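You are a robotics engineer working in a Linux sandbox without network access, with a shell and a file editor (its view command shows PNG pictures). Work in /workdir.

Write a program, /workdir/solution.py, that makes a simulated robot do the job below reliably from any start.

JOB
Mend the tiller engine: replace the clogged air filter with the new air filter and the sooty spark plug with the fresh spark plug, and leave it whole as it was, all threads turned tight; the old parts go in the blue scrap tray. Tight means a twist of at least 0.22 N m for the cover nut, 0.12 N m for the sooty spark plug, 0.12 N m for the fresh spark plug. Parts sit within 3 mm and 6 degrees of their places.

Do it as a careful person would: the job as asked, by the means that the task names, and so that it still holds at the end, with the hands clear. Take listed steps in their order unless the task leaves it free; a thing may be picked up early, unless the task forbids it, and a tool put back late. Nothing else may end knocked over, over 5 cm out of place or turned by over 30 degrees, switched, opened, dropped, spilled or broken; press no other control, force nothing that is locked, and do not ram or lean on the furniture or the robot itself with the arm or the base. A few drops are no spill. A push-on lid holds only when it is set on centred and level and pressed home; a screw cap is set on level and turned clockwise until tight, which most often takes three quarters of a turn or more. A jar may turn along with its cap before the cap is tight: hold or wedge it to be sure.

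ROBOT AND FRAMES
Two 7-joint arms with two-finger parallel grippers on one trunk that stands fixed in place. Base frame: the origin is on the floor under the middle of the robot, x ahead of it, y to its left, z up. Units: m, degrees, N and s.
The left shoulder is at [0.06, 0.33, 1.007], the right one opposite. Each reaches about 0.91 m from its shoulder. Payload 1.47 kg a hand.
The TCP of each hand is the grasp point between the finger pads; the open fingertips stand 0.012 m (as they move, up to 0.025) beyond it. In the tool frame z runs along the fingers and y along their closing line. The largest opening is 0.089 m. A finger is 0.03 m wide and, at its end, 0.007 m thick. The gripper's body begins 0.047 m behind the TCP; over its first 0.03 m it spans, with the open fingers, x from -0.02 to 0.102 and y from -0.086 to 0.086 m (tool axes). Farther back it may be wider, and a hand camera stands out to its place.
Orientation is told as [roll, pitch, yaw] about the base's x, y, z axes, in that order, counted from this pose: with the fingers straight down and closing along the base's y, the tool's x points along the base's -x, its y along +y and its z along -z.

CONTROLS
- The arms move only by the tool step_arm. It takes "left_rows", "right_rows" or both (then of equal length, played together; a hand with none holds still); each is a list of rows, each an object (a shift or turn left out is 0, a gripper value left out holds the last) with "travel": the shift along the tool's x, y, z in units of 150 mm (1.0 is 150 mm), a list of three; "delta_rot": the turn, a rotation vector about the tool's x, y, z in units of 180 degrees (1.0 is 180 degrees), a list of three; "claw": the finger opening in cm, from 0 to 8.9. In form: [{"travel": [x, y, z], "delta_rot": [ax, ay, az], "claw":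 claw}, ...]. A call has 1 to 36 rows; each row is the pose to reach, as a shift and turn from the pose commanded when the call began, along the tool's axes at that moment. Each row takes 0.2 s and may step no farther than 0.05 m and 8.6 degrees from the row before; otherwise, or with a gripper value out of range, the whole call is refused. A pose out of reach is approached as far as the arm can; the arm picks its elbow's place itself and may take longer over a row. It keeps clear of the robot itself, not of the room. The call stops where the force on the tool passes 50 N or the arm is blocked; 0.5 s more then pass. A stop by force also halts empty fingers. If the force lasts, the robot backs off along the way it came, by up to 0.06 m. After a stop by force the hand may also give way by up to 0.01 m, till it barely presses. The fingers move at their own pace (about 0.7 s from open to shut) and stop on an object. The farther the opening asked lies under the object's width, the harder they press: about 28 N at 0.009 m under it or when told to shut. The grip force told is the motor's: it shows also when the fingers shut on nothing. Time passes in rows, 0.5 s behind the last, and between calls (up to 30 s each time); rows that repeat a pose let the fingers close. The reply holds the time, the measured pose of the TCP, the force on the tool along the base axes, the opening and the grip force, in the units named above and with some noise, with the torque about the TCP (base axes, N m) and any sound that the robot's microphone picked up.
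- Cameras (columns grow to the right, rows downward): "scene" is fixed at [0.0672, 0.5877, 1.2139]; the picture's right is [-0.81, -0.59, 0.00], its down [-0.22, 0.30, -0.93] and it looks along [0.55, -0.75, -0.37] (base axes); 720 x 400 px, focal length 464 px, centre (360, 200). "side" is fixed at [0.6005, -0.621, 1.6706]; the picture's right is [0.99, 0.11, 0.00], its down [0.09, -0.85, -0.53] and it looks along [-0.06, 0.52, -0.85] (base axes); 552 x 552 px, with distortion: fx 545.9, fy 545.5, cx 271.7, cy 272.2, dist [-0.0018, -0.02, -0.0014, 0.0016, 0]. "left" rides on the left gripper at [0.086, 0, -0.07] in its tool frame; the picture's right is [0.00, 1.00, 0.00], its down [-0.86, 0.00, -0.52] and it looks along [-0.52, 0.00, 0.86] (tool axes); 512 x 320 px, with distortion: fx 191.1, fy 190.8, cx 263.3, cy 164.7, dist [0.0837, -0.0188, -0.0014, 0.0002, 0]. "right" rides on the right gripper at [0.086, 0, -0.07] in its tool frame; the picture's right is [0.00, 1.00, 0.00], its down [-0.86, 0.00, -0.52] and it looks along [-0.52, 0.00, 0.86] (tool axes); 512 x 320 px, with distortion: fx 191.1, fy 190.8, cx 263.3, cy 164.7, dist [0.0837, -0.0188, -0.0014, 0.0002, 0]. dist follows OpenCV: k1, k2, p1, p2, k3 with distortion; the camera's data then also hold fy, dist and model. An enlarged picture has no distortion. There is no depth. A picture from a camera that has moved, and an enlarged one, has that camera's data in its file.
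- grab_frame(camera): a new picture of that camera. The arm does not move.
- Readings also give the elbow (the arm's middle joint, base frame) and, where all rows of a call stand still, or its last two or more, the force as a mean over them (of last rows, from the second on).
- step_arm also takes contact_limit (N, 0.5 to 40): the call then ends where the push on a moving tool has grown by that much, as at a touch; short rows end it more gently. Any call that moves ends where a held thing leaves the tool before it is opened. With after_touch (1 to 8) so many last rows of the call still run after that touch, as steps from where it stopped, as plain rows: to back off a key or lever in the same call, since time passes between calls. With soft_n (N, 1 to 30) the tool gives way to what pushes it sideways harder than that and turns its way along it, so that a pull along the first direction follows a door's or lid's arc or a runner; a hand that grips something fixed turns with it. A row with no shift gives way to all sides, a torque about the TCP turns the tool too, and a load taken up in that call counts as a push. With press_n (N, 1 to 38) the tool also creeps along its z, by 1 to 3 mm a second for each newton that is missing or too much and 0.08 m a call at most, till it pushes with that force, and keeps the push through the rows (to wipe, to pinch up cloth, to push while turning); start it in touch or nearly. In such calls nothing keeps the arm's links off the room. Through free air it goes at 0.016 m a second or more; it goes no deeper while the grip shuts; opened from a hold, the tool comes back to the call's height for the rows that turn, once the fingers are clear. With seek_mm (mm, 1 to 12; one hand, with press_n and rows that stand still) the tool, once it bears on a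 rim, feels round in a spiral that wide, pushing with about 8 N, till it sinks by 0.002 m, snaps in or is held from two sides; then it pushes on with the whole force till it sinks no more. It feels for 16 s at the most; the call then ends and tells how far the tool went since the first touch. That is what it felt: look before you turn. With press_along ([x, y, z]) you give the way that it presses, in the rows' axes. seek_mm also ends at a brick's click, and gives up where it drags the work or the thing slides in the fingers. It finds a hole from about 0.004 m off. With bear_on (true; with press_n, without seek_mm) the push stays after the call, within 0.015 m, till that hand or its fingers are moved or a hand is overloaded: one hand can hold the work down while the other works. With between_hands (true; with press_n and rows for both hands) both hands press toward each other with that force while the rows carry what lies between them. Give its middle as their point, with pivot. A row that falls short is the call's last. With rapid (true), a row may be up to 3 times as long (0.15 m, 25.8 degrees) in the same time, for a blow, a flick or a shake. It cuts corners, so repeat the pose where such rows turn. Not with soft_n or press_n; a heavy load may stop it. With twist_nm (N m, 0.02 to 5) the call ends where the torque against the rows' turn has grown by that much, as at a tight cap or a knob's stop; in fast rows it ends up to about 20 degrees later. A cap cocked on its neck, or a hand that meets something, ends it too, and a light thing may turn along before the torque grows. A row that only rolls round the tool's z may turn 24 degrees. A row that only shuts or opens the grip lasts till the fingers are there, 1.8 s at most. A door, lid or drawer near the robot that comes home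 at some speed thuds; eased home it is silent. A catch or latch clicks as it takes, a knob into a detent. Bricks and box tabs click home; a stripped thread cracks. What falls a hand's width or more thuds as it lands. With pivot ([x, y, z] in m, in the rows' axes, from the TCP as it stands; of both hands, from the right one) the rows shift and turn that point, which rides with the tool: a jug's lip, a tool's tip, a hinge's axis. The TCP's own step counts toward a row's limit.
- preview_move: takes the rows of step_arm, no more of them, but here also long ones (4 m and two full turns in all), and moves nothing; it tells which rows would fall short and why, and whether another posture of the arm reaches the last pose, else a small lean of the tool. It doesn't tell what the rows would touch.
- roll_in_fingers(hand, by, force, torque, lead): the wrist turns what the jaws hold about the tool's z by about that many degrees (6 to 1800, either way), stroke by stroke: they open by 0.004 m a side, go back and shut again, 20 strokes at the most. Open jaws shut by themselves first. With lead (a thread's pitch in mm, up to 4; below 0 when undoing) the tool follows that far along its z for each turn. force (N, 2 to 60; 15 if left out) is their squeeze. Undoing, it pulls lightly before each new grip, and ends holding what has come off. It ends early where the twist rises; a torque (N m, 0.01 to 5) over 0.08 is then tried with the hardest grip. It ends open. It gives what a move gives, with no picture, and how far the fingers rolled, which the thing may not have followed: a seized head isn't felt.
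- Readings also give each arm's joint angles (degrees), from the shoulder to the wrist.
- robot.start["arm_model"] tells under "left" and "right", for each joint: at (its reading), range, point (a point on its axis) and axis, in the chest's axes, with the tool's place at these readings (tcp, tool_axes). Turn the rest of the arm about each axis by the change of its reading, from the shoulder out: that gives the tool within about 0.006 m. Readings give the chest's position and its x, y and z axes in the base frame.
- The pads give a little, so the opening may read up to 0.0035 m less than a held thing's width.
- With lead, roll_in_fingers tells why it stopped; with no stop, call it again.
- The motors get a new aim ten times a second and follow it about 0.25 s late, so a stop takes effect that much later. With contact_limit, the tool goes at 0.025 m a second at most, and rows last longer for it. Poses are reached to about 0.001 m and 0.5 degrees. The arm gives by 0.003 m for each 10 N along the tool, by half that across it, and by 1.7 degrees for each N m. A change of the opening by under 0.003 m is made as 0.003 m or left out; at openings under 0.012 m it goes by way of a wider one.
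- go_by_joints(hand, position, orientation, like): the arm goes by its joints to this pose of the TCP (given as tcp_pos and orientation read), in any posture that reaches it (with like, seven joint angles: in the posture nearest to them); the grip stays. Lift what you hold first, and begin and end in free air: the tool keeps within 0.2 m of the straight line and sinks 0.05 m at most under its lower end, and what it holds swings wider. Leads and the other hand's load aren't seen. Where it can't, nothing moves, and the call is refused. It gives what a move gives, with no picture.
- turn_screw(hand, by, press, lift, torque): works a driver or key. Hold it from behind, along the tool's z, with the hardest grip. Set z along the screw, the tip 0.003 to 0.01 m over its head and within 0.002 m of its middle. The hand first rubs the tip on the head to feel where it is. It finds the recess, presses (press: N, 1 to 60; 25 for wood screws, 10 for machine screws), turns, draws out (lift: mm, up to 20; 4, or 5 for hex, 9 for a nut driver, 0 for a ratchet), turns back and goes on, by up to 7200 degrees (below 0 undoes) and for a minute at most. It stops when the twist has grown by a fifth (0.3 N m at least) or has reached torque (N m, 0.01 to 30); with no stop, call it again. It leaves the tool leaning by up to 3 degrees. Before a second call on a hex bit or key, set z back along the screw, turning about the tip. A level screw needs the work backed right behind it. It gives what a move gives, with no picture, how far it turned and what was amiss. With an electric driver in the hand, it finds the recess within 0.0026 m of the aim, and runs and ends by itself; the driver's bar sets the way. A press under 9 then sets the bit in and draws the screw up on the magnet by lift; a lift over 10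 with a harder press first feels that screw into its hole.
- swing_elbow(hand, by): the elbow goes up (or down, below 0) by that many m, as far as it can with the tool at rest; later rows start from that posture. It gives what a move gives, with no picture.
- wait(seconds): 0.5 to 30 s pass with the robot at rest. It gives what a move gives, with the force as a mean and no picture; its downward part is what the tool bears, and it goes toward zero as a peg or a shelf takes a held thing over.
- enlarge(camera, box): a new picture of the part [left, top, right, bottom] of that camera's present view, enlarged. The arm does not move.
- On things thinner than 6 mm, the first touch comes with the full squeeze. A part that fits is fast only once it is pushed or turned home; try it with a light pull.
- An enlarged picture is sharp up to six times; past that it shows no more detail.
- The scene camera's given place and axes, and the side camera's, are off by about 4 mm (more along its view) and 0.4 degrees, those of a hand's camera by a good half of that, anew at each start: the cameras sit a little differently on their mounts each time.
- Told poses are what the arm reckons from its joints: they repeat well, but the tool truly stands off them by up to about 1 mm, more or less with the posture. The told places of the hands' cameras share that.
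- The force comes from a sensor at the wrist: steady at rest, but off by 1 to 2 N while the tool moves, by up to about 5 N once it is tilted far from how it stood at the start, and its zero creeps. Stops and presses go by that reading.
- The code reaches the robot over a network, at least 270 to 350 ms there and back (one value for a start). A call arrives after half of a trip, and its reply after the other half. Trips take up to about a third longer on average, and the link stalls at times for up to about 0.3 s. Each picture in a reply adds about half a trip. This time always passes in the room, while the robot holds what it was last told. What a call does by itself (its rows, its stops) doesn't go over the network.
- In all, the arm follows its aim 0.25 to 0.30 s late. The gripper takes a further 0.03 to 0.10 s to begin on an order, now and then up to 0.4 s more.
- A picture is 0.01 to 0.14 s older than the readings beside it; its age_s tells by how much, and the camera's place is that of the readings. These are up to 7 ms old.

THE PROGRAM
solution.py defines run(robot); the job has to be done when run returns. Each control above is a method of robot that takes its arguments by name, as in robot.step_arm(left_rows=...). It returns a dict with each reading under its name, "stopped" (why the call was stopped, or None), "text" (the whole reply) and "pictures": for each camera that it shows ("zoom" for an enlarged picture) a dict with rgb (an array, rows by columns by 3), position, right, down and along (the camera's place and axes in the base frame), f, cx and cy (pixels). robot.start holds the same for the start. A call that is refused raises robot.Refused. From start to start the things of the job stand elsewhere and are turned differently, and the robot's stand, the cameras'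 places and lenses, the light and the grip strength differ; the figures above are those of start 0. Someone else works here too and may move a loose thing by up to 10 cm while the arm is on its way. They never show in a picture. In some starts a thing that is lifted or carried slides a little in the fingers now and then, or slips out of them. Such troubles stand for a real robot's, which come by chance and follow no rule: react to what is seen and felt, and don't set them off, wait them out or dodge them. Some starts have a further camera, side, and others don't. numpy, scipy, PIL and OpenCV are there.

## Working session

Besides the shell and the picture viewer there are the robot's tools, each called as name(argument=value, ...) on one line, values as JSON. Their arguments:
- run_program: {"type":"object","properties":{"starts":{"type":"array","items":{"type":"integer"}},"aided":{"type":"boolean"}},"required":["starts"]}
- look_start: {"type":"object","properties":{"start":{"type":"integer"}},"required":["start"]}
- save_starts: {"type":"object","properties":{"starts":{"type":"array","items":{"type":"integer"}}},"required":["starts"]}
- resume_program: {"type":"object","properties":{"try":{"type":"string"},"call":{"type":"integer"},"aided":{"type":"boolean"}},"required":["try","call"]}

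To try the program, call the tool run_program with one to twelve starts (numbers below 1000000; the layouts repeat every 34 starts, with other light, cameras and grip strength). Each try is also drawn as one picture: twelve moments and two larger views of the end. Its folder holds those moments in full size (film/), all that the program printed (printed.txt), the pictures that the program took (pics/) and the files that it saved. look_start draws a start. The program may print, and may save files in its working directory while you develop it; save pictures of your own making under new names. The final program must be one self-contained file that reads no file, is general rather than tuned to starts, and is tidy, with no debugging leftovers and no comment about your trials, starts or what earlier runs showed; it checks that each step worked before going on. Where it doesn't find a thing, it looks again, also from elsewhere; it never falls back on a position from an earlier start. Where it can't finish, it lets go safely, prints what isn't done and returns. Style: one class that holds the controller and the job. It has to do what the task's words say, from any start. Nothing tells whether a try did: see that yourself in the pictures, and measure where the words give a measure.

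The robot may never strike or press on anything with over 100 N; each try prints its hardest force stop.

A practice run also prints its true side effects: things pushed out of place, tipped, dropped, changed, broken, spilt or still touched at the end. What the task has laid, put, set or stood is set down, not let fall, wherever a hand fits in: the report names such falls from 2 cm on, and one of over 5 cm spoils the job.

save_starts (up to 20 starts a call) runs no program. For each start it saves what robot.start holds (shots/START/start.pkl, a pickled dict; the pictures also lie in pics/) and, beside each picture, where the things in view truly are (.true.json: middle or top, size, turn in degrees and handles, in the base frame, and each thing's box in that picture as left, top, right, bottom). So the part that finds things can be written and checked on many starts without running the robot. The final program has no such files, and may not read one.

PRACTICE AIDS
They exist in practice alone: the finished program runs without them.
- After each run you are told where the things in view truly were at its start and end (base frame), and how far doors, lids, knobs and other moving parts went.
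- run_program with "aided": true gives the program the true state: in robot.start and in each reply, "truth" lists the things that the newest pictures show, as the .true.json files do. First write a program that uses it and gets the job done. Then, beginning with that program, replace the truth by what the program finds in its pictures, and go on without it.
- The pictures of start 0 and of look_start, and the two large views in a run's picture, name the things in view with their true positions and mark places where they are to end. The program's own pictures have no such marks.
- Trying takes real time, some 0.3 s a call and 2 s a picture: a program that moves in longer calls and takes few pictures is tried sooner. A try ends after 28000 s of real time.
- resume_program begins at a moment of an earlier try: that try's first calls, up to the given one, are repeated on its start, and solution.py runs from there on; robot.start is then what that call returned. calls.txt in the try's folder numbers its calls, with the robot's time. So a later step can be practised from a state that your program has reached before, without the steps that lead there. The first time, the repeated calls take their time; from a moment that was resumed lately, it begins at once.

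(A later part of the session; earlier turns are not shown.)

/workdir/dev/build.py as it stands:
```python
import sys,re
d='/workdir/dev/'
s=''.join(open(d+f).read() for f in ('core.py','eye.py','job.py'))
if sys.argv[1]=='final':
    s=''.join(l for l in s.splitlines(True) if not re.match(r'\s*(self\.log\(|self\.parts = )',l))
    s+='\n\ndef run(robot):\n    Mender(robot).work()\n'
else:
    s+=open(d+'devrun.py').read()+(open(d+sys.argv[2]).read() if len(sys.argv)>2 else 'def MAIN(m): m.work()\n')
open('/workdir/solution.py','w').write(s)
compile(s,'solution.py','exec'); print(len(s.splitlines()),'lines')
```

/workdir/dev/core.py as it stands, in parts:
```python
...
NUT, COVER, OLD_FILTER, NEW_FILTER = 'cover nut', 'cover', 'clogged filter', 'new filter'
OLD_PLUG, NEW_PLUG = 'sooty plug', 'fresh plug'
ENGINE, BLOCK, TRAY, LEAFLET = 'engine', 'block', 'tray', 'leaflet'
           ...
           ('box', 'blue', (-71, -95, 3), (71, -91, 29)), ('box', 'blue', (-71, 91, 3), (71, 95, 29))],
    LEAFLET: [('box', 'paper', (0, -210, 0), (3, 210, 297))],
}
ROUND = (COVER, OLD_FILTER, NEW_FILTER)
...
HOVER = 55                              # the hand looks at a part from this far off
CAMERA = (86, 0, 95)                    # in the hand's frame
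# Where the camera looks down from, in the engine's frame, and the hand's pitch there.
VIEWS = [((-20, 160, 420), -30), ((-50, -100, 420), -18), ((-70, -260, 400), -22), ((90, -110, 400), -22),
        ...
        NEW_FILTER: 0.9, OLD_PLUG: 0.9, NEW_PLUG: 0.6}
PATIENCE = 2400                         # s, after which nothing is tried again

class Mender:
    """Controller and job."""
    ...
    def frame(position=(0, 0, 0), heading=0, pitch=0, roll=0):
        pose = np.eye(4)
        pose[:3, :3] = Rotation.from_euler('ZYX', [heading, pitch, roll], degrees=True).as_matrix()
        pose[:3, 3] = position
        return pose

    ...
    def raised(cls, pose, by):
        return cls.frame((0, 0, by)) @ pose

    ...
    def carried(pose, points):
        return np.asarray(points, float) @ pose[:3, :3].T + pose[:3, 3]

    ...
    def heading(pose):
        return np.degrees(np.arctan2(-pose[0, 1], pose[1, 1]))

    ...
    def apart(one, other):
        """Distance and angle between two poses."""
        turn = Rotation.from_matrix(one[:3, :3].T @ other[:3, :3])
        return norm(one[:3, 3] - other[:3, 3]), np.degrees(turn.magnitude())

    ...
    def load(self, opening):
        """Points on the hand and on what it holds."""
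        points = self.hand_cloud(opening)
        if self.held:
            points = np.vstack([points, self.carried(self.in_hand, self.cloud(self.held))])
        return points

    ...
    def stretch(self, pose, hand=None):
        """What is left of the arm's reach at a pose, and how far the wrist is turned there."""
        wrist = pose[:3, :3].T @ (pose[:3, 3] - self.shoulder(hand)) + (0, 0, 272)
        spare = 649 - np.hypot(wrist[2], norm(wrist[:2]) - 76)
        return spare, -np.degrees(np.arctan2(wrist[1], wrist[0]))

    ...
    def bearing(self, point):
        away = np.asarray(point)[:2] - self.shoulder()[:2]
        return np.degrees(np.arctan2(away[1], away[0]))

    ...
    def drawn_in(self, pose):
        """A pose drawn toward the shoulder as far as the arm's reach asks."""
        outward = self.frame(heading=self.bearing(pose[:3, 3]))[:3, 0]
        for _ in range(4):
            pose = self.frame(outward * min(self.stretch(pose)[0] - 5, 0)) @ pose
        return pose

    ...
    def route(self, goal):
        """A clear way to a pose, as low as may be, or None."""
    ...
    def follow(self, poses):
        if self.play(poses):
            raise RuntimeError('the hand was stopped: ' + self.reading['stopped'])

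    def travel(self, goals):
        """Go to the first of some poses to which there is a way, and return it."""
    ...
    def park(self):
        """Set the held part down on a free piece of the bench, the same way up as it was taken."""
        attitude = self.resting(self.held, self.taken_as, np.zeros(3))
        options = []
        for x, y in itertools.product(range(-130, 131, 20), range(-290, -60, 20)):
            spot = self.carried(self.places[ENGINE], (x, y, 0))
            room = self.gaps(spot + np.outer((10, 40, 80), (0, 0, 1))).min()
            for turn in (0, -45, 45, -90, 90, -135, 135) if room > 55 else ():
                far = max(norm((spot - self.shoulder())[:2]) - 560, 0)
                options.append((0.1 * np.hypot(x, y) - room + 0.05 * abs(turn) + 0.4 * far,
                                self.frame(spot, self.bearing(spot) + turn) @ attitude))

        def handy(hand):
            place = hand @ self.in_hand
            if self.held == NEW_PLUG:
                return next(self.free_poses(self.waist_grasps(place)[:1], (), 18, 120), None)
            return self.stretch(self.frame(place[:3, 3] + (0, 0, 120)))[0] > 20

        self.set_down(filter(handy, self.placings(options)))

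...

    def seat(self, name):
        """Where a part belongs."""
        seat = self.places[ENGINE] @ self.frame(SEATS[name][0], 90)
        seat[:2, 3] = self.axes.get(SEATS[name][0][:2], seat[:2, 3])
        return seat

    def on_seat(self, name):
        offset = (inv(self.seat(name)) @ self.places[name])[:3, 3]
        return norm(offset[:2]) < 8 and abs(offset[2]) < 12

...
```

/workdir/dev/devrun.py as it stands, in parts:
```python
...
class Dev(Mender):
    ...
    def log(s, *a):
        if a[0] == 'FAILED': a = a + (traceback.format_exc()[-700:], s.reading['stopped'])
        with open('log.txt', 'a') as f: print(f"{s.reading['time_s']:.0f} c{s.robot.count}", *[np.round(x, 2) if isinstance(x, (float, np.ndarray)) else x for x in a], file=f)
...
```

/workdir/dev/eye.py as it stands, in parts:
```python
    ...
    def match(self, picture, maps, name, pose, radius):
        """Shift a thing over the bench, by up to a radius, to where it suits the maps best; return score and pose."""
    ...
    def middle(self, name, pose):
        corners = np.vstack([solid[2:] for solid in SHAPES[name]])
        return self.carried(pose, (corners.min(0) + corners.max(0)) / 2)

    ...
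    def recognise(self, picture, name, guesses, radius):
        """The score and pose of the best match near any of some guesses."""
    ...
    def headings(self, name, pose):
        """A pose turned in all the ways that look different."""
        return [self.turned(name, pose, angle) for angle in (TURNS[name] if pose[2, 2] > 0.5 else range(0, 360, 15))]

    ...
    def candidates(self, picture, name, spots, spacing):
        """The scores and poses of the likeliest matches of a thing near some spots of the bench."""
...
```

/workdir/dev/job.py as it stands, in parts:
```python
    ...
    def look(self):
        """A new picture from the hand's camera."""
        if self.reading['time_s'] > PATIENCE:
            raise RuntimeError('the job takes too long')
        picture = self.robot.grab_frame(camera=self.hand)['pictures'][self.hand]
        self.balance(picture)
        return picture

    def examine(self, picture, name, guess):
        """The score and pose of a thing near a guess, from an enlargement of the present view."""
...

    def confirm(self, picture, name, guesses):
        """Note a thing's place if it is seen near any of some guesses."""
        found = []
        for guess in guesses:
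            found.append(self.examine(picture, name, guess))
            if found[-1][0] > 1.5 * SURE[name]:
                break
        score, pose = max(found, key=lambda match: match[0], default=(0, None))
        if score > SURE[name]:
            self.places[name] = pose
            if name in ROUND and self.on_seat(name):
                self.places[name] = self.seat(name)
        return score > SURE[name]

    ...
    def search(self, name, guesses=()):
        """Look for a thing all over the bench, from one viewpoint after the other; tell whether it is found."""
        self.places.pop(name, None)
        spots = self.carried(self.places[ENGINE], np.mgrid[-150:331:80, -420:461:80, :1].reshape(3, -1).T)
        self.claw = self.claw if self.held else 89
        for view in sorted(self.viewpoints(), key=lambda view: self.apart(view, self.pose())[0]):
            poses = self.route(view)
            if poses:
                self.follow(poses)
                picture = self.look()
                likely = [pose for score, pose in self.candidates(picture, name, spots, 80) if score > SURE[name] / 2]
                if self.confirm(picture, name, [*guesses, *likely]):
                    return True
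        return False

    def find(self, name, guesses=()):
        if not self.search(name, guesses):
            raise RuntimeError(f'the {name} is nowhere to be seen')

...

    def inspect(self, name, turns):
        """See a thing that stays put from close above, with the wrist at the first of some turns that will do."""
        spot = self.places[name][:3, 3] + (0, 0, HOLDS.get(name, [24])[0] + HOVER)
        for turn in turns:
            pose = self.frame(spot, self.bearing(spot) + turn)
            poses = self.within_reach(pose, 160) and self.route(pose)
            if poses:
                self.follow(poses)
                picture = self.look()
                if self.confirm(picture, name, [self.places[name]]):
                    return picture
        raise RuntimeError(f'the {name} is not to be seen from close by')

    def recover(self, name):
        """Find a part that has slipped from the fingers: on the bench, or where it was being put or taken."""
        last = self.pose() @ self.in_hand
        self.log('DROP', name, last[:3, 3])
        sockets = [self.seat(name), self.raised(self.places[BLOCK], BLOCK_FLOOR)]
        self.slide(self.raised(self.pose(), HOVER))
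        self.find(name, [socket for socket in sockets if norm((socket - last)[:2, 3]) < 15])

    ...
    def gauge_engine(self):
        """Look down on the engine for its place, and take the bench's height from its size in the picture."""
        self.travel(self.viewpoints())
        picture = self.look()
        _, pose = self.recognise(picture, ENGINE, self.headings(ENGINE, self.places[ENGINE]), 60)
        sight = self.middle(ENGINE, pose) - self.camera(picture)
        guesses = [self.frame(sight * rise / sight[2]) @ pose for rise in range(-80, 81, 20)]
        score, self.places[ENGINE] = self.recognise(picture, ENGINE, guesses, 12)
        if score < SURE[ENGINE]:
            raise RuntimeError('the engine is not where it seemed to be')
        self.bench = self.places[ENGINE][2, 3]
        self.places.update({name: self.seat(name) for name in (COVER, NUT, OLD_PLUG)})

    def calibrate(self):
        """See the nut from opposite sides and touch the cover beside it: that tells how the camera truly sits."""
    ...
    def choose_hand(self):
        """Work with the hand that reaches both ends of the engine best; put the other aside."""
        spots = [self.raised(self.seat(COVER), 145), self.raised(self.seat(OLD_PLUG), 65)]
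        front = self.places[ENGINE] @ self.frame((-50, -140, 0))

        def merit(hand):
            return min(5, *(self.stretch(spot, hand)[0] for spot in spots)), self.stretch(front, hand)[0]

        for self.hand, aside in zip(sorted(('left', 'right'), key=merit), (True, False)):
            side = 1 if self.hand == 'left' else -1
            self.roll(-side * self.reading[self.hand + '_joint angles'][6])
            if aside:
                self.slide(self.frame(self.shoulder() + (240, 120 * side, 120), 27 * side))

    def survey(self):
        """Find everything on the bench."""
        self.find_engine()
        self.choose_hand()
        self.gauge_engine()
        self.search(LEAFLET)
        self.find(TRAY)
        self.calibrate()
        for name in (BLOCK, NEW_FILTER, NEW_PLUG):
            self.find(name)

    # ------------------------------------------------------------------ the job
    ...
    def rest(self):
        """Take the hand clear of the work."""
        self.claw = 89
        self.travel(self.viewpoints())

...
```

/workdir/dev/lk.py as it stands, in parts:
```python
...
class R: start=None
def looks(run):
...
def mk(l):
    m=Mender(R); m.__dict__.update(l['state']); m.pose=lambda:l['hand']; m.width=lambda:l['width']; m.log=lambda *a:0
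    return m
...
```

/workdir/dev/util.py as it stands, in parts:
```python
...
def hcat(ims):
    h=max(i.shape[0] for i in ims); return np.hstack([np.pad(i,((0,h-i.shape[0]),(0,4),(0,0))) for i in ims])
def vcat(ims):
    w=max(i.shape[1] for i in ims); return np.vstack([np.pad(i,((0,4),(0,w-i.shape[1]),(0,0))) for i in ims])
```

run_program(starts=[40,47,59,63,64,45,53,39,36,46,48,56], aided=true)

```text
start 40: the program ran to its end; ended at 123 s after 72 calls; force stops 0; side effects: none; picture: runs/023_start40/film.png
truly, at the start (base frame, m): new air filter middle [0.738, -0.168, 0.764], turned 12.0 degrees; air cleaner cover middle [0.6, -0.132, 0.865], turned -90.0 degrees; fresh spark plug middle [0.549, -0.311, 0.749], turned 100.0 degrees; cover nut middle [0.6, -0.132, 0.909], turned -90.0 degrees; sooty spark plug middle [0.6, -0.012, 0.895], turned -90.0 degrees; blue scrap tray top [0.61, 0.22, 0.744], turned -90.0 degrees
truly, at the end (base frame, m): new air filter middle [0.738, -0.168, 0.764], turned 12.0 degrees; air cleaner cover middle [0.6, -0.132, 0.865], turned -90.0 degrees; fresh spark plug middle [0.549, -0.311, 0.749], turned 100.0 degrees; cover nut middle [0.6, -0.132, 0.909], turned -90.0 degrees; sooty spark plug middle [0.6, -0.012, 0.895], turned -90.0 degrees; blue scrap tray top [0.61, 0.22, 0.744], turned -90.0 degrees
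ok

start 47: the program ran to its end; ended at 104 s after 60 calls; force stops 0; side effects: none; picture: runs/023_start47/film.png
truly, at the start (base frame, m): new air filter middle [0.481, -0.059, 0.764], turned 71.0 degrees; air cleaner cover middle [0.6, -0.032, 0.865], turned -90.0 degrees; fresh spark plug middle [0.534, -0.211, 0.749], turned -109.0 degrees; cover nut middle [0.6, -0.032, 0.909], turned -90.0 degrees; sooty spark plug middle [0.6, 0.088, 0.895], turned -90.0 degrees; blue scrap tray top [0.61, 0.32, 0.744], turned -90.0 degrees
truly, at the end (base frame, m): new air filter middle [0.481, -0.059, 0.764], turned 71.0 degrees; air cleaner cover middle [0.6, -0.032, 0.865], turned -90.0 degrees; fresh spark plug middle [0.534, -0.211, 0.749], turned -109.0 degrees; cover nut middle [0.6, -0.032, 0.909], turned -90.0 degrees; sooty spark plug middle [0.6, 0.088, 0.895], turned -90.0 degrees; blue scrap tray top [0.61, 0.32, 0.744], turned -90.0 degrees
ok

start 59: the program ran to its end; ended at 104 s after 62 calls; force stops 0; side effects: none; picture: runs/023_start59/film.png
truly, at the start (base frame, m): new air filter middle [0.708, -0.34, 0.764], turned 107.0 degrees; air cleaner cover middle [0.6, -0.182, 0.865], turned -90.0 degrees; fresh spark plug middle [0.585, -0.294, 0.749], turned 12.0 degrees; cover nut middle [0.6, -0.182, 0.909], turned -90.0 degrees; sooty spark plug middle [0.6, -0.062, 0.895], turned -90.0 degrees; blue scrap tray top [0.61, 0.17, 0.744], turned -90.0 degrees; scrap tray middle [0.61, 0.17, 0.755], turned -90.0 degrees
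truly, at the end (base frame, m): new air filter middle [0.708, -0.34, 0.764], turned 107.0 degrees; air cleaner cover middle [0.6, -0.182, 0.865], turned -90.0 degrees; fresh spark plug middle [0.585, -0.294, 0.749], turned 12.0 degrees; cover nut middle [0.6, -0.182, 0.909], turned -90.0 degrees; sooty spark plug middle [0.6, -0.062, 0.895], turned -90.0 degrees; blue scrap tray top [0.61, 0.17, 0.744], turned -90.0 degrees
ok

start 63: the program ran to its end; ended at 100 s after 65 calls; force stops 0; side effects: none; picture: runs/023_start63/film.png
truly, at the start (base frame, m): new air filter middle [0.504, -0.27, 0.764], turned -153.0 degrees; air cleaner cover middle [0.6, -0.032, 0.865], turned -90.0 degrees; fresh spark plug middle [0.576, -0.092, 0.749], turned 80.0 degrees; cover nut middle [0.6, -0.032, 0.909], turned -90.0 degrees; sooty spark plug middle [0.6, 0.088, 0.895], turned -90.0 degrees; blue scrap tray top [0.61, 0.32, 0.744], turned -90.0 degrees
truly, at the end (base frame, m): new air filter middle [0.504, -0.27, 0.764], turned -153.0 degrees; air cleaner cover middle [0.6, -0.032, 0.865], turned -90.0 degrees; fresh spark plug middle [0.576, -0.092, 0.749], turned 80.0 degrees; cover nut middle [0.6, -0.032, 0.909], turned -90.0 degrees; sooty spark plug middle [0.6, 0.088, 0.895], turned -90.0 degrees; blue scrap tray top [0.61, 0.32, 0.744], turned -90.0 degrees
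ok

start 64: the program ran to its end; ended at 98 s after 56 calls; force stops 0; side effects: none; picture: runs/023_start64/film.png
truly, at the start (base frame, m): new air filter middle [0.648, 0.004, 0.764], turned 80.0 degrees; air cleaner cover middle [0.6, 0.168, 0.865], turned -90.0 degrees; fresh spark plug middle [0.685, 0.18, 0.749], turned -142.0 degrees; cover nut middle [0.6, 0.168, 0.909], turned -90.0 degrees; sooty spark plug middle [0.6, 0.288, 0.895], turned -90.0 degrees; blue scrap tray top [0.61, 0.52, 0.744], turned -90.0 degrees
truly, at the end (base frame, m): new air filter middle [0.648, 0.004, 0.764], turned 80.0 degrees; air cleaner cover middle [0.6, 0.168, 0.865], turned -90.0 degrees; fresh spark plug middle [0.685, 0.18, 0.749], turned -142.0 degrees; cover nut middle [0.6, 0.168, 0.909], turned -90.0 degrees; sooty spark plug middle [0.6, 0.288, 0.895], turned -90.0 degrees; blue scrap tray top [0.61, 0.52, 0.744], turned -90.0 degrees
ok

start 45: the program ran to its end; ended at 97 s after 55 calls; force stops 0; side effects: none; picture: runs/023_start45/film.png
truly, at the start (base frame, m): new air filter middle [0.768, -0.177, 0.764], turned -127.0 degrees; air cleaner cover middle [0.6, -0.032, 0.865], turned -90.0 degrees; fresh spark plug middle [0.633, -0.223, 0.749], turned -137.0 degrees; cover nut middle [0.6, -0.032, 0.909], turned -90.0 degrees; sooty spark plug middle [0.6, 0.088, 0.895], turned -90.0 degrees; blue scrap tray top [0.61, 0.32, 0.744], turned -90.0 degrees
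truly, at the end (base frame, m): new air filter middle [0.768, -0.177, 0.764], turned -127.0 degrees; air cleaner cover middle [0.6, -0.032, 0.865], turned -90.0 degrees; fresh spark plug middle [0.633, -0.223, 0.749], turned -137.0 degrees; cover nut middle [0.6, -0.032, 0.909], turned -90.0 degrees; sooty spark plug middle [0.6, 0.088, 0.895], turned -90.0 degrees; blue scrap tray top [0.61, 0.32, 0.744], turned -90.0 degrees
ok

start 53: the program ran to its end; ended at 101 s after 59 calls; force stops 0; side effects: none; picture: runs/023_start53/film.png
truly, at the start (base frame, m): new air filter middle [0.484, -0.171, 0.764], turned 123.0 degrees; air cleaner cover middle [0.6, -0.132, 0.865], turned -90.0 degrees; fresh spark plug middle [0.64, -0.223, 0.749], turned 138.0 degrees; cover nut middle [0.6, -0.132, 0.909], turned -90.0 degrees; sooty spark plug middle [0.6, -0.012, 0.895], turned -90.0 degrees; blue scrap tray top [0.61, 0.22, 0.744], turned -90.0 degrees
truly, at the end (base frame, m): new air filter middle [0.484, -0.171, 0.764], turned 123.0 degrees; air cleaner cover middle [0.6, -0.132, 0.865], turned -90.0 degrees; fresh spark plug middle [0.64, -0.223, 0.749], turned 138.0 degrees; cover nut middle [0.6, -0.132, 0.909], turned -90.0 degrees; sooty spark plug middle [0.6, -0.012, 0.895], turned -90.0 degrees; blue scrap tray top [0.61, 0.22, 0.744], turned -90.0 degrees
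ok

start 39: the program ran to its end; ended at 129 s after 67 calls; force stops 0; side effects: none; picture: runs/023_start39/film.png
truly, at the start (base frame, m): new air filter middle [0.569, -0.28, 0.764], turned -43.0 degrees; air cleaner cover middle [0.7, -0.232, 0.865], turned -90.0 degrees; fresh spark plug middle [0.711, -0.316, 0.749], turned -14.0 degrees; cover nut middle [0.7, -0.232, 0.909], turned -90.0 degrees; sooty spark plug middle [0.7, -0.112, 0.895], turned -90.0 degrees; blue scrap tray top [0.71, 0.12, 0.744], turned -90.0 degrees
truly, at the end (base frame, m): new air filter middle [0.569, -0.28, 0.764], turned -43.0 degrees; air cleaner cover middle [0.7, -0.232, 0.865], turned -90.0 degrees; fresh spark plug middle [0.711, -0.316, 0.749], turned -14.0 degrees; cover nut middle [0.7, -0.232, 0.909], turned -90.0 degrees; sooty spark plug middle [0.7, -0.112, 0.895], turned -90.0 degrees; blue scrap tray top [0.71, 0.12, 0.744], turned -90.0 degrees
ok

start 36: the program ran to its end; ended at 94 s after 56 calls; force stops 0; side effects: none; picture: runs/023_start36/film.png
truly, at the start (base frame, m): new air filter middle [0.735, -0.227, 0.764], turned 100.0 degrees; air cleaner cover middle [0.6, -0.132, 0.865], turned -90.0 degrees; fresh spark plug middle [0.706, -0.149, 0.749], turned -75.0 degrees; cover nut middle [0.6, -0.132, 0.909], turned -90.0 degrees; sooty spark plug middle [0.6, -0.012, 0.895], turned -90.0 degrees; blue scrap tray top [0.61, 0.22, 0.744], turned -90.0 degrees
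truly, at the end (base frame, m): new air filter middle [0.735, -0.227, 0.764], turned 100.0 degrees; air cleaner cover middle [0.6, -0.132, 0.865], turned -90.0 degrees; fresh spark plug middle [0.706, -0.149, 0.749], turned -75.0 degrees; cover nut middle [0.6, -0.132, 0.909], turned -90.0 degrees; sooty spark plug middle [0.6, -0.012, 0.895], turned -90.0 degrees; blue scrap tray top [0.61, 0.22, 0.744], turned -90.0 degrees
ok

start 46: the program ran to its end; ended at 101 s after 60 calls; force stops 0; side effects: none; picture: runs/023_start46/film.png
truly, at the start (base frame, m): new air filter middle [0.622, -0.331, 0.764], turned -66.0 degrees; air cleaner cover middle [0.6, -0.082, 0.865], turned -90.0 degrees; fresh spark plug middle [0.473, -0.07, 0.749], turned -168.0 degrees; cover nut middle [0.6, -0.082, 0.909], turned -90.0 degrees; sooty spark plug middle [0.6, 0.038, 0.895], turned -90.0 degrees; blue scrap tray top [0.61, 0.27, 0.744], turned -90.0 degrees
truly, at the end (base frame, m): new air filter middle [0.622, -0.331, 0.764], turned -66.0 degrees; air cleaner cover middle [0.6, -0.082, 0.865], turned -90.0 degrees; fresh spark plug middle [0.473, -0.07, 0.749], turned -168.0 degrees; cover nut middle [0.6, -0.082, 0.909], turned -90.0 degrees; sooty spark plug middle [0.6, 0.038, 0.895], turned -90.0 degrees; blue scrap tray top [0.61, 0.27, 0.744], turned -90.0 degrees
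ok

start 48: the program ran to its end; ended at 107 s after 63 calls; force stops 0; side effects: none; picture: runs/023_start48/film.png
truly, at the start (base frame, m): new air filter middle [0.711, -0.16, 0.764], turned -54.0 degrees; air cleaner cover middle [0.6, -0.032, 0.865], turned -90.0 degrees; fresh spark plug middle [0.524, -0.209, 0.749], turned -157.0 degrees; cover nut middle [0.6, -0.032, 0.909], turned -90.0 degrees; sooty spark plug middle [0.6, 0.088, 0.895], turned -90.0 degrees; blue scrap tray top [0.61, 0.32, 0.744], turned -90.0 degrees
truly, at the end (base frame, m): new air filter middle [0.711, -0.16, 0.764], turned -54.0 degrees; air cleaner cover middle [0.6, -0.032, 0.865], turned -90.0 degrees; fresh spark plug middle [0.524, -0.209, 0.749], turned -157.0 degrees; cover nut middle [0.6, -0.032, 0.909], turned -90.0 degrees; sooty spark plug middle [0.6, 0.088, 0.895], turned -90.0 degrees; blue scrap tray top [0.61, 0.32, 0.744], turned -90.0 degrees
ok

start 56: the program ran to its end; ended at 123 s after 71 calls; force stops 0; side effects: none; picture: runs/023_start56/film.png
truly, at the start (base frame, m): new air filter middle [0.735, -0.273, 0.764], turned 58.0 degrees; air cleaner cover middle [0.6, -0.132, 0.865], turned -90.0 degrees; fresh spark plug middle [0.513, -0.213, 0.749], turned 159.0 degrees; cover nut middle [0.6, -0.132, 0.909], turned -90.0 degrees; sooty spark plug middle [0.6, -0.012, 0.895], turned -90.0 degrees; blue scrap tray top [0.61, 0.22, 0.744], turned -90.0 degrees; scrap tray middle [0.61, 0.22, 0.755], turned -90.0 degrees
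truly, at the end (base frame, m): new air filter middle [0.735, -0.273, 0.764], turned 58.0 degrees; air cleaner cover middle [0.6, -0.132, 0.865], turned -90.0 degrees; fresh spark plug middle [0.513, -0.213, 0.749], turned 159.0 degrees; cover nut middle [0.6, -0.132, 0.909], turned -90.0 degrees; sooty spark plug middle [0.6, -0.012, 0.895], turned -90.0 degrees; blue scrap tray top [0.61, 0.22, 0.744], turned -90.0 degrees
ok
```

```bash
cd /workdir; for d in runs/023_*; do echo "${d#*start}: $(grep -h ' engine [lr]' $d/log.txt | cut -d' ' -f4) $(grep -h calibrated $d/log.txt | cut -d' ' -f4- | sed 's/\] \[.*//') $(grep -h ' stud ' $d/log.txt | cut -d' ' -f3-) $(grep -h 'c[0-9]* block' $d/log.txt | cut -d' ' -f3-) leaf $(grep 'see leaflet' $d/log.txt | awk '{print $5}' | xargs)" | tr -s ' '; done; cat > dev/t2.py <<'EOF'
from lk import *
for d in sorted(glob.glob('/workdir/runs/023_*')):
    L=pickle.load(open(d+'/looks.pkl','rb')); out=d.split('start')[1]+':'
    for n in (TRAY,NEW_FILTER,NEW_PLUG,COVER,NUT,OLD_PLUG,OLD_FILTER):
        out+=' |'+n.split()[0][:3]
        for l in L:
            if l['name']!=n or (n==NUT and l['pose'][2,3]>800): continue
            t=l['truth']; e=norm((np.array(t.get('centre') or t['top'])*1000-mk(l).middle(n,l['pose']))[:2]) if t else 99
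            out+=f" {l['score']:.2f}"+(f'({e:.0f})' if e<25 and n in (TRAY,NEW_FILTER,NEW_PLUG) else '')
            if n==NEW_PLUG and e<25 and abs((mk(l).heading(l['pose'])-t['yaw'])%360-180)>25: out+='FLIP'
    print(out)
EOF
cd dev; python t2.py
```

```text
36: right 0.1 [0.9 0.44 0. stud [-9.400e-01 -6.800e-01 7.401e+02] 0.0 block [ -50.52 -137.81 0. ] leaf 1.32
39: right -0.1 [-1.4 2.53 0. stud [7.300e-01 1.600e-01 7.399e+02] 0.8 block [ -52.71 -137.03 0. ] leaf 1.35
40: right -0.3 [0.89 0.87 0. stud [ 2.100e-01 -1.500e-01 7.397e+02] 0.0 block [ -50.23 -137.92 0. ] leaf 1.35
45: left -0.3 [ 1.53 -0.03 0. stud [-4.700e-01 3.700e-01 7.397e+02] 0.7 block [ -51.9 -137.11 0. ] leaf 1.35
46: right 0.3 [0.51 0.03 0. stud [ 2.300e-01 -1.150e+00 7.403e+02] 0.7 block [ -52.41 -137.13 0. ] leaf 1.3
47: right -0.2 [2.69 0.92 0. stud [ 0.92 -1.13 739.8 ] -0.0 block [ -50.68 -137.89 0. ] leaf 1.04
48: right -0.3 [0.27 1.54 0. stud [-9.000e-02 4.100e-01 7.397e+02] -0.0 block [ -50.42 -138.28 0. ] leaf 1.27
53: right -0.2 [1.05 2.5 0. stud [ 4.100e-01 -9.600e-01 7.398e+02] 0.8 block [ -52.18 -137.22 0. ] leaf 1.19
56: right 0.1 [0.8 3.06 0. stud [-1.200e-01 -1.120e+00 7.401e+02] 0.7 block [ -52.07 -137.09 0. ] leaf 1.35
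59: right -0.6 [-0.64 0.59 0. stud [-5.600e-01 -5.400e-01 7.394e+02] 0.7 block [ -52.33 -136.69 0. ] leaf 1.27
63: right -0.3 [0.54 2.92 0. stud [2.800e-01 8.000e-02 7.397e+02] 0.7 block [ -52.02 -137.31 0. ] leaf 1.53
64: left 0.6 [-0.14 -2.47 0. stud [ 1.800e-01 -9.600e-01 7.406e+02] 0.1 block [ -50.68 -137.52 0. ] leaf 1.17
36: |tra 2.27(2) |new 2.45(2) |fre 1.17(1) 1.21(1) 0.06 0.08 0.06 |cov 1.17 |cov 0.10 |soo 0.92 |clo 0.21
39: |tra 2.38(4) |new 2.23(2) |fre 1.17(1) 1.25(2) 0.42 0.07 0.39 |cov -0.40 |cov 0.11 |soo 0.72 |clo 0.37
40: |tra 2.31(2) |new 2.59(2) |fre 0.24 0.25 0.18 0.40 0.35 0.26 0.32 1.07(3) 0.31 0.13 0.13 0.31 |cov 0.89 |cov -0.15 |soo 0.84 |clo -0.29
45: |tra 1.96(6) |new 2.53(1) |fre 1.24(1) 1.20(3) 0.53 0.58 0.11 |cov 1.21 |cov 0.18 |soo 0.86 |clo 0.20
46: |tra 2.29(5) |new 0.24 1.25(1) |fre 1.15(3) 0.98(2) 0.16 0.07 0.30 |cov 1.07 |cov 0.00 |soo 0.82 |clo 0.29
47: |tra 2.32(2) |new 1.99(2) |fre 0.75 0.76 0.59 0.57 1.10(2) 0.37 0.09 0.50 |cov 0.88 |cov 0.00 |soo 0.73 |clo 0.45
48: |tra 2.21(2) |new 1.00(1) 0.22 |fre 0.06 0.86(0) 0.08 0.15 1.03(1) 0.06 0.18 0.07 |cov 1.27 |cov 0.06 |soo 0.89 |clo 0.40
53: |tra 2.36(3) |new 2.09(2) |fre 0.88(5) 0.38 0.26 0.26 1.09(3) 0.10 0.18 0.30 |cov 0.93 |cov 0.05 |soo 0.84 |clo 0.45
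56: |tra 2.21(5) |new 2.29(2) |fre 0.11 0.58(4) 0.04 0.45 0.37 0.44 0.26 0.16 1.22(3) 1.28(1) 1.20(1) 0.05 0.03 |cov 1.05 |cov 0.26 |soo 0.88 |clo 0.34
59: |tra 2.26(1) |new 2.71(1) |fre 1.23(1) 1.14(1) 0.09 0.06 0.17 |cov 1.16 |cov 0.11 |soo 0.95 |clo 0.21
63: |tra 2.27(2) |new 0.76(1) 0.18 2.30(1) |fre 1.21(1) 1.08(1) 0.20 0.17 0.21 |cov 1.23 |cov 0.02 |soo 0.92 |clo 0.29
64: |tra 2.46(6) |new 2.71(2) |fre 1.12(2) 0.55 0.88(2) 0.26 0.32 |cov 1.13 |cov 0.12 |soo 0.88 |clo 0.34
```

```bash
cd /workdir/dev; cat > t3.py <<'EOF'
from lk import *
seen={}
for st in range(34):
    th={}
    for f in glob.glob(f'/workdir/shots/{st}/pics/*.true.json'):
        for t in json.load(open(f))['things']: th[t['name']]=t
    r=R(); r.start=pickle.load(open(f'/workdir/shots/{st}/start.pkl','rb')); m=Mender(r)
    c=np.array(th['cover nut']['centre'])*1000; m.places[ENGINE]=m.frame((c[0],c[1],740))
    spots=[m.raised(m.seat(COVER),145),m.raised(m.seat(OLD_PLUG),65)]
    seen.setdefault((round(c[0]),round(c[1])),[[round(m.stretch(s,h)[0]) for h in ('left','right') for s in spots]]).append(st)
for k in sorted(seen): print(k,seen[k])
EOF
python t3.py; grep -A8 'see new filter' ../runs/023_start47/log.txt | cut -c1-120; grep -h 'see cover [0-9]\|see sooty' ../runs/023_start{36,48,63}/log.txt | cut -c1-80; grep 'fresh' ../runs/023_start40/log.txt | cut -c1-80 | head -12
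```

```text
(600, -332) [[-166, -67, 126, 135], 31]
(600, -182) [[-61, 27, 108, 88], 0, 20, 25]
(600, -132) [[-30, 54, 94, 66], 2, 6, 10, 15, 19, 21, 22, 33]
(600, -82) [[-1, 78, 77, 40], 1, 12, 17, 23, 26]
(600, -32) [[26, 99, 57, 12], 3, 4, 7, 8, 9, 11, 13, 14, 16, 18, 24, 27, 28, 29, 32]
(600, 168) [[105, 145, -53, -120], 30]
(700, -232) [[-164, -79, 28, 19], 5]
67 c37   see new filter 1.99 at [483. -60. 764.] h 0 shift 3.0 err [-1.9  0.7] yaw 71.0
70 c40  cand fresh plug [0.66, 0.57, 0.54, 0.46]
70 c41   see fresh plug 0.75 at [872. 230. 749.] h 120 shift 3.6 err [-337.6 -441.3] yaw -109.0
70 c42   see fresh plug 0.76 at [872. 230. 749.] h 118 shift 38.0 err [-337.7 -441.2] yaw -109.0
70 c43   see fresh plug 0.59 at [794.  81. 749.] h -166 shift 2.3 err [-260.4 -291.5] yaw -109.0
70 c44   see fresh plug 0.57 at [807.  77. 749.] h 103 shift 23.5 err [-273.2 -288. ] yaw -109.0
70 c44 stud [  0.92  -1.13 739.8 ] -0.0
83 c48   see block 2.09 at [ 550. -171.  752.] h 0 shift 1.0
83 c48 block [ -50.68 -137.89    0.  ]
81 c53   see cover 1.17 at [ 357. -162.  774.] h 0 shift 43.6 err [243.   29.6] 
81 c55   see sooty plug 0.92 at [ 396. -134.  750.] h 178 shift 10.6 err [204.1 
93 c60   see cover 1.27 at [351. -84. 773.] h 0 shift 27.3 err [249.2  51.8] yaw
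93 c62   see sooty plug 0.89 at [397. -73. 749.] h 178 shift 2.7 err [203.4 161.
86 c62   see cover 1.23 at [352. -85. 773.] h 0 shift 27.1 err [247.7  52.5] yaw
86 c64   see sooty plug 0.92 at [398. -66. 749.] h 177 shift 5.0 err [202. 154.]
71 c42  cand fresh plug [0.42, 0.42, 0.35, 0.35]
71 c43   see fresh plug 0.24 at [689. 281. 749.] h 10 shift 5.1 err [-140.4 -591
71 c44   see fresh plug 0.25 at [690. 273. 749.] h 9 shift 32.4 err [-140.5 -583
71 c45   see fresh plug 0.18 at [688. 272. 749.] h 0 shift 22.3 err [-138.7 -583
71 c46   see fresh plug 0.4 at [537. 269. 749.] h 13 shift 8.3 err [  11.5 -579.
84 c49  cand fresh plug [0.42, 0.39, 0.31, 0.29]
84 c50   see fresh plug 0.35 at [542. 304. 749.] h 1 shift 23.8 err [   7.2 -615
84 c51   see fresh plug 0.26 at [541. 275. 749.] h 2 shift 40.6 err [   8.2 -585
84 c52   see fresh plug 0.32 at [541. 302. 749.] h 2 shift 3.9 err [   7.5 -613.
94 c55  cand fresh plug [0.73, 0.54, 0.47, 0.46]
94 c56   see fresh plug 1.07 at [ 546. -311.  749.] h -80 shift 11.4 err [ 2.9 -
109 c64  cand fresh plug [0.46, 0.43, 0.39, 0.37]
```

```bash
cd /workdir/dev; python lk.py 023_start47:41,43 023_start48:60,62 023_start40:56 023_start45:47 2>&1 | tail -2; cat > t4.py <<'EOF'
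from lk import *
a=cv2.imread('m1.png')
b=[cv2.resize(cv2.imread([l for l in looks(r) if l['call']==c][0]['full']+'.png'),(340,212),interpolation=cv2.INTER_AREA) for r,c in (('023_start47',41),('023_start40',43),('023_start40',50))]
cv2.imwrite('m1.png',vcat([a,hcat(b)]))
EOF
python t4.py; grep -h 'see fresh' ../runs/023_start45/log.txt | cut -c1-70
```

```text
      ~~~~~~~~~~~~~~~~~~~~~~~~~~~~~~~~~~~~~~~~~~~~^^^
IndexError: list index out of range
65 c39   see fresh plug 1.24 at [ 634. -223.  749.] h 43 shift 14.1 er
80 c48   see fresh plug 1.2 at [ 636. -224.  749.] h 43 shift 2.9 err 
80 c49   see fresh plug 0.53 at [779. -15. 749.] h -90 shift 19.1 err 
80 c50   see fresh plug 0.58 at [892. -18. 749.] h -90 shift 6.7 err [
80 c51   see fresh plug 0.11 at [ 443. -512.  749.] h 178 shift 0.8 er
```

View /workdir/dev/m1.png

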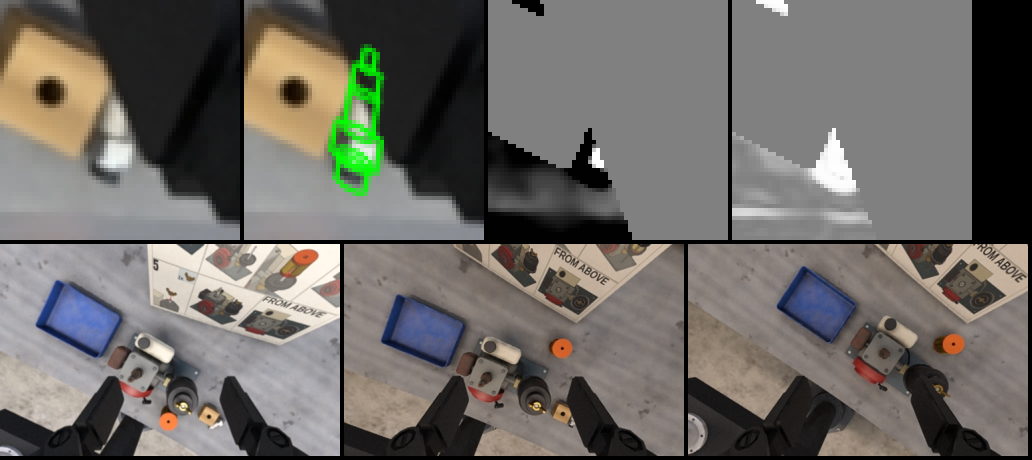

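```bash
cd /workdir/dev; python lk.py 023_start47:10,41,43 023_start48:60,62 023_start45:49 2>&1 | tail -2
```

```text
(no output)
```

View /workdir/dev/m1.png

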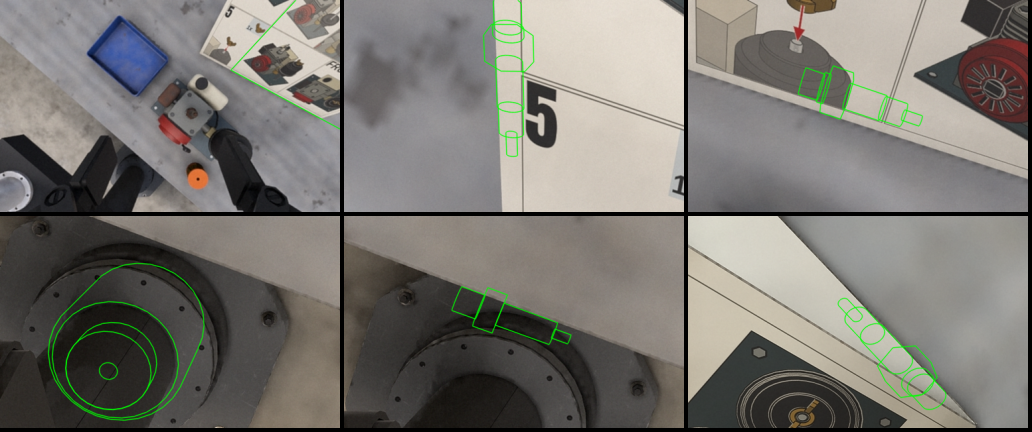

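```bash
cd /workdir/dev; python - <<'EOF'
s=open('core.py').read()
s=s.replace("""    LEAFLET: [('box', 'paper', (0, -210, 0), (3, 210, 297))],""","""    LEAFLET: [('box', 'paper', (0, -210, 0), (3, 210, 297)), ('box', 'grey', (3, -235, -25), (60, 235, 322))],""")
old=s[s.index("# Where the camera looks down from"):s.index("PATIENCE =")]
new='''# Where the camera looks down from, taken from the spot of interest, and the hand's pitch there.
VIEWS = [((-20, 0, 420), -18), ((-40, -150, 400), -22), ((120, -20, 400), -22), ((-110, 110, 400), -18),
         ((0, 260, 420), -30), ((130, 170, 420), -25)]
# The score from which a match counts as the thing where it is expected.
SURE = {ENGINE: 0.7, LEAFLET: 0.7, TRAY: 0.75, BLOCK: 0.9, NUT: 0.75, COVER: 0.9, OLD_FILTER: 0.85,
        NEW_FILTER: 0.7, OLD_PLUG: 0.85, NEW_PLUG: 0.58}
'''
s=s.replace(old,new)
open('core.py','w').write(s)
s=open('job.py').read()
old=s[s.index("    def confirm("):s.index("    def inspect(")]
new='''    def confirm(self, picture, name, guesses, doubt=1.0):
        """Note a thing's place if it is seen near any of some guesses; more doubt asks for a better match."""
        best, place = doubt * SURE[name], None
        for guess in guesses:
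            score, pose = self.examine(picture, name, guess)
            if name == NEW_PLUG and pose[2, 2] > 0.9:
                score += 0.3    # end on, little of its white shows
            if score > best and self.carried(inv(self.places[ENGINE]), self.middle(name, pose))[0] > -BENCH_FRONT:
                best, place = score, pose
            if best > 1.75 * SURE[name]:
                break
        if place is not None:
            self.places[name] = place
            if name in ROUND and self.on_seat(name):
                self.places[name] = self.seat(name)
        return place is not None

    def spot(self, name, guesses=()):
        """Look for a thing near some guesses and all over the bench in view; tell whether it is found."""
        picture = self.look()
        spots = self.carried(self.places[ENGINE], np.mgrid[-150:331:80, -420:461:80, :1].reshape(3, -1).T)
        likely = [pose for score, pose in self.candidates(picture, name, spots, 80) if score > SURE[name] / 2]
        return self.confirm(picture, name, [*guesses, *likely], 1.35)

    def viewpoint(self, camera, pitch):
        """The hand's pose that has the camera look down from a point."""
        return self.drawn_in(self.frame(camera, self.bearing(camera), pitch) @ inv(self.frame(CAMERA)))

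    def viewpoints(self, near):
        return [self.viewpoint(np.append(near[:2], self.bench) + offset, pitch) for offset, pitch in VIEWS]

    def search(self, name, near, guesses=()):
        """Look for a thing from one viewpoint after the other, starting over a likely spot."""
        self.places.pop(name, None)
        self.claw = self.claw if self.held else 89
        for view in self.viewpoints(near):
            poses = self.route(view)
            if poses:
                if max(self.apart(view, self.pose())) > 3:
                    self.follow(poses)
                if self.spot(name, guesses):
                    return
        raise RuntimeError(f'the {name} is nowhere to be seen')

    def locate(self, name):
        """See where exactly a thing is; search for it if it is not where it was."""
        place = self.places[name]
        if not self.confirm(self.look(), name, [place]):
            self.search(name, self.middle(name, place), [place])

'''
s=s.replace(old,new)
s=s.replace("self.find(name, [socket for","self.search(name, last[:3, 3], [socket for")
s=s.replace('''        self.travel(self.viewpoints())
        picture = self.look()
''','''        self.travel(self.viewpoint(self.beside((x, 160, 420)), -30) for x in (-20, -80, 40))
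        picture = self.look()
''')
s=s.replace('''        front = self.places[ENGINE] @ self.frame((-50, -140, 0))

        def merit(hand):
            return min(5, *(''','''        front = self.frame(self.beside(WORKPLACE))

        def merit(hand):
            return min(-10, *(''')
s=s.replace('''        self.search(LEAFLET)
        self.find(TRAY)
        self.calibrate()
        for name in (BLOCK, NEW_FILTER, NEW_PLUG):
            self.find(name)
''','''        self.spot(LEAFLET)
        if not self.spot(TRAY):
            self.search(TRAY, self.seat(OLD_PLUG)[:3, 3])
        self.calibrate()
        for name in (BLOCK, NEW_FILTER, NEW_PLUG):
            self.search(name, self.beside(WORKPLACE))
''')
s=s.replace("        self.travel(self.viewpoints())\n","        self.travel(self.viewpoints(self.beside(WORKPLACE)))\n")
s=s.replace("spots = self.carried(self.places[ENGINE], np.mgrid[-150:331:80, -420:461:80, :1].reshape(3, -1).T)","spots = self.beside(np.mgrid[-150:331:80, -420:461:80, :1].reshape(3, -1).T)")
open('job.py','w').write(s)
s=open('core.py').read()
s=s.replace('''    def seat(self, name):
''','''    def beside(self, points):
        """Points given in the engine's frame."""
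        return self.carried(self.places[ENGINE], points)

    def seat(self, name):
''').replace("spot = self.carried(self.places[ENGINE], (x, y, 0))","spot = self.beside((x, y, 0))")
s=s.replace("CAMERA = (86","WORKPLACE = (-30, -110, 0)               # the open bench next to the air cleaner, in the engine's frame\nBENCH_FRONT = 185                       # the bench ends this far in front of the engine\nCAMERA = (86")
open('core.py','w').write(s)
EOF
cat > t5.py <<'EOF'
from lk import *
for d in sorted(glob.glob('/workdir/runs/023_*'))[int(sys.argv[1])::2]:
    l=looks(os.path.basename(d))[0]; m=mk(l); pic=load(l['full']); m.places.pop(LEAFLET,None)
    c=m.candidates(pic,LEAFLET,m.beside(np.mgrid[-150:331:80, -420:461:80, :1].reshape(3, -1).T),80)
    out=l['run'][-2:]+f' was {l["score"]:.2f}'
    for sc,P in c[:3]:
        s2,Q=m.recognise(pic,LEAFLET,m.headings(LEAFLET,P),18); dd=inv(l['pose'])@Q
        out+=f' | {sc:.2f} {s2:.2f} ({dd[0,3]:.0f},{dd[1,3]:.0f},{m.heading(dd):.0f})'
    print(out,flush=True)
EOF
export OMP_NUM_THREADS=1; (python t5.py 0 > /tmp/a0.txt 2>&1 & python t5.py 1 > /tmp/a1.txt 2>&1; wait); cat /tmp/a0.txt /tmp/a1.txt
```

```text
36 was 1.32 | 1.07 1.01 (7,2,1) | 0.91 0.90 (5,10,0) | 0.90 1.01 (7,3,1)
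40 was 1.35 | 0.88 0.83 (-1,0,-0) | 0.77 0.80 (-1,21,0) | 0.76 0.83 (-1,0,0)
46 was 1.30 | 0.87 0.82 (-2,19,0) | 0.72 0.82 (-1,19,0) | 0.67 0.62 (8,62,4)
48 was 1.27 | 1.17 0.98 (10,0,2) | 0.96 0.72 (17,-111,-1) | 0.94 0.98 (9,0,2)
56 was 1.35 | 1.11 0.97 (-1,5,-0) | 1.04 0.96 (-1,4,-0) | 0.93 0.98 (-1,5,-0)
63 was 1.53 | 1.25 1.11 (7,2,1) | 1.12 1.11 (7,2,1) | 1.02 1.12 (6,0,1)
39 was 1.35 | 0.98 0.88 (-0,1,-0) | 0.94 0.83 (10,14,2) | 0.92 0.87 (-1,-1,1)
45 was 1.35 | 0.96 0.85 (14,17,-1) | 0.90 0.85 (14,17,-1) | 0.84 0.86 (11,7,1)
47 was 1.04 | 0.89 0.83 (1,111,-0) | 0.82 0.80 (15,85,1) | 0.78 0.82 (-0,109,-0)
53 was 1.19 | 0.87 0.76 (11,-2,3) | 0.80 0.76 (11,-1,3) | 0.73 0.78 (1,1,1)
59 was 1.27 | 1.13 0.96 (6,4,0) | 1.01 0.95 (6,4,0) | 0.99 0.93 (-1,1,-0)
64 was 1.17 | 0.76 0.70 (-370,-187,11) | 0.75 0.74 (-338,-199,18) | 0.68 0.58 (-393,-170,5)
```

```bash
cd /workdir/dev; sed -i "s/, ('box', 'grey', (3, -235, -25), (60, 235, 322))\]/]/" core.py; cat > t5.py <<'EOF'
from lk import *
for d in sorted(glob.glob('/workdir/runs/023_*'))[int(sys.argv[1])::2]:
    l=looks(os.path.basename(d))[0]; m=mk(l); pic=load(l['full']); m.places.pop(LEAFLET,None)
    c=m.candidates(pic,LEAFLET,m.beside(np.mgrid[-150:331:80, -420:461:80, :1].reshape(3, -1).T),80)
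    out=l['run'][-2:]+f' was {l["score"]:.2f}'
    for sc,P in c[:4]:
        s2,Q=m.recognise(pic,LEAFLET,m.headings(LEAFLET,P),18); dd=inv(l['pose'])@Q
        out+=f' | {sc:.2f} {s2:.2f} ({dd[0,3]:.0f},{dd[1,3]:.0f},{m.heading(dd):.0f})'
    print(out,flush=True)
EOF
export OMP_NUM_THREADS=1; (python t5.py 0 > /tmp/a0.txt 2>&1 & python t5.py 1 > /tmp/a1.txt 2>&1; wait); cat /tmp/a0.txt /tmp/a1.txt
```

```text
36 was 1.32 | 1.44 1.27 (-2,-2,-0) | 1.30 1.02 (-2,70,0) | 1.18 1.27 (-2,-1,-0) | 1.14 1.27 (-2,-1,-0)
40 was 1.35 | 1.37 1.30 (-2,0,-0) | 0.96 1.31 (-2,1,-0) | 0.96 1.29 (-2,1,-0) | 0.95 1.31 (-2,1,-0)
46 was 1.30 | 1.34 1.24 (-1,1,0) | 1.19 1.24 (-1,1,0) | 1.09 0.98 (-2,76,0) | 1.06 1.24 (-2,2,0)
48 was 1.27 | 1.64 1.23 (-1,0,-0) | 1.31 1.23 (-1,1,-0) | 1.27 1.23 (-1,1,-0) | 1.23 0.91 (-1,73,-0)
56 was 1.35 | 1.56 1.26 (-2,-14,-0) | 1.32 1.28 (-1,-14,-0) | 1.31 1.07 (-2,61,-0) | 1.25 1.28 (-2,1,-0)
63 was 1.53 | 1.72 1.49 (-0,0,1) | 1.54 1.49 (-1,-0,1) | 1.42 1.47 (-1,0,1) | 1.29 1.28 (2,-112,1)
39 was 1.35 | 1.32 1.33 (-2,1,-0) | 1.31 1.36 (-1,1,-0) | 1.29 1.37 (-1,1,-0) | 1.22 0.81 (-1,55,-0)
45 was 1.35 | 1.23 1.29 (-1,-1,-0) | 1.09 0.91 (-2,-106,-1) | 0.98 1.28 (-2,-1,1) | 0.93 0.94 (144,-35,-0)
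47 was 1.04 | 1.04 1.03 (1,-0,1) | 1.00 1.31 (-0,110,-0) | 0.95 1.31 (-0,111,-0) | 0.95 1.30 (0,110,-0)
53 was 1.19 | 1.01 1.22 (0,-0,1) | 0.95 1.22 (0,-0,1) | 0.89 0.79 (38,2,15) | 0.88 1.03 (2,-112,1)
59 was 1.27 | 1.25 1.20 (-1,1,-0) | 1.20 1.21 (-1,2,-1) | 1.14 1.22 (-1,1,-0) | 1.10 0.92 (-1,55,-0)
64 was 1.17 | 0.79 1.14 (-1,1,1) | 0.73 1.13 (-1,-1,1) | 0.58 1.13 (-0,-0,1) | 0.56 1.01 (-1,-4,0)
```

```bash
cd /workdir/dev; python - <<'EOF'
s=open('job.py').read()
s=s.replace("if best > 1.75 * SURE[name]:","if best > 2 * SURE[name]:")
s=s.replace('''                if self.spot(name, guesses):
                    return
        raise RuntimeError(f'the {name} is nowhere to be seen')
''','''                if self.spot(name, guesses):
                    return
        if name != LEAFLET:
            raise RuntimeError(f'the {name} is nowhere to be seen')
''')
s=s.replace('''        self.spot(LEAFLET)
        if not self.spot(TRAY):
            self.search(TRAY, self.seat(OLD_PLUG)[:3, 3])
''','''        for name in [name for name in (LEAFLET, TRAY) if not self.spot(name)]:
            self.search(name, self.beside((100, 120, 0)))
''')
open('job.py','w').write(s)
EOF
cat > summ3.py <<'EOF'
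import sys,glob,re
for d in sorted(glob.glob(f'/workdir/runs/{sys.argv[1]}_*'),key=lambda d:int(d.split('start')[1])):
    L=open(d+'/log.txt').read().splitlines(); st=int(d.split('start')[1]); out=[]
    for l in L:
        w=l.split()
        if len(w)<3 or not w[1].startswith('c'): continue
        k=w[2]; rest=' '.join(w[3:])
        if k in('DROP','missed','seek','drag','FAILED'): out.append(f'{w[1]} {k} {rest[:70]}')
        if k=='cand' and out is not None and 'step' in ' '.join(x for x in L[:L.index(l)] if ' step ' in x): out.append(f'{w[1]} search {rest[:12]}')
        if k=='start' and ' 0 ' not in l: out.append(f'{w[1]} start {rest}')
        if k=='block' and '(0, 0, 0)' not in l: out.append('hop')
    print(st,f'L{st%34}',L[-1][:30],'|','; '.join(out))
EOF
python build.py dev
```

```text
1315 lines
```

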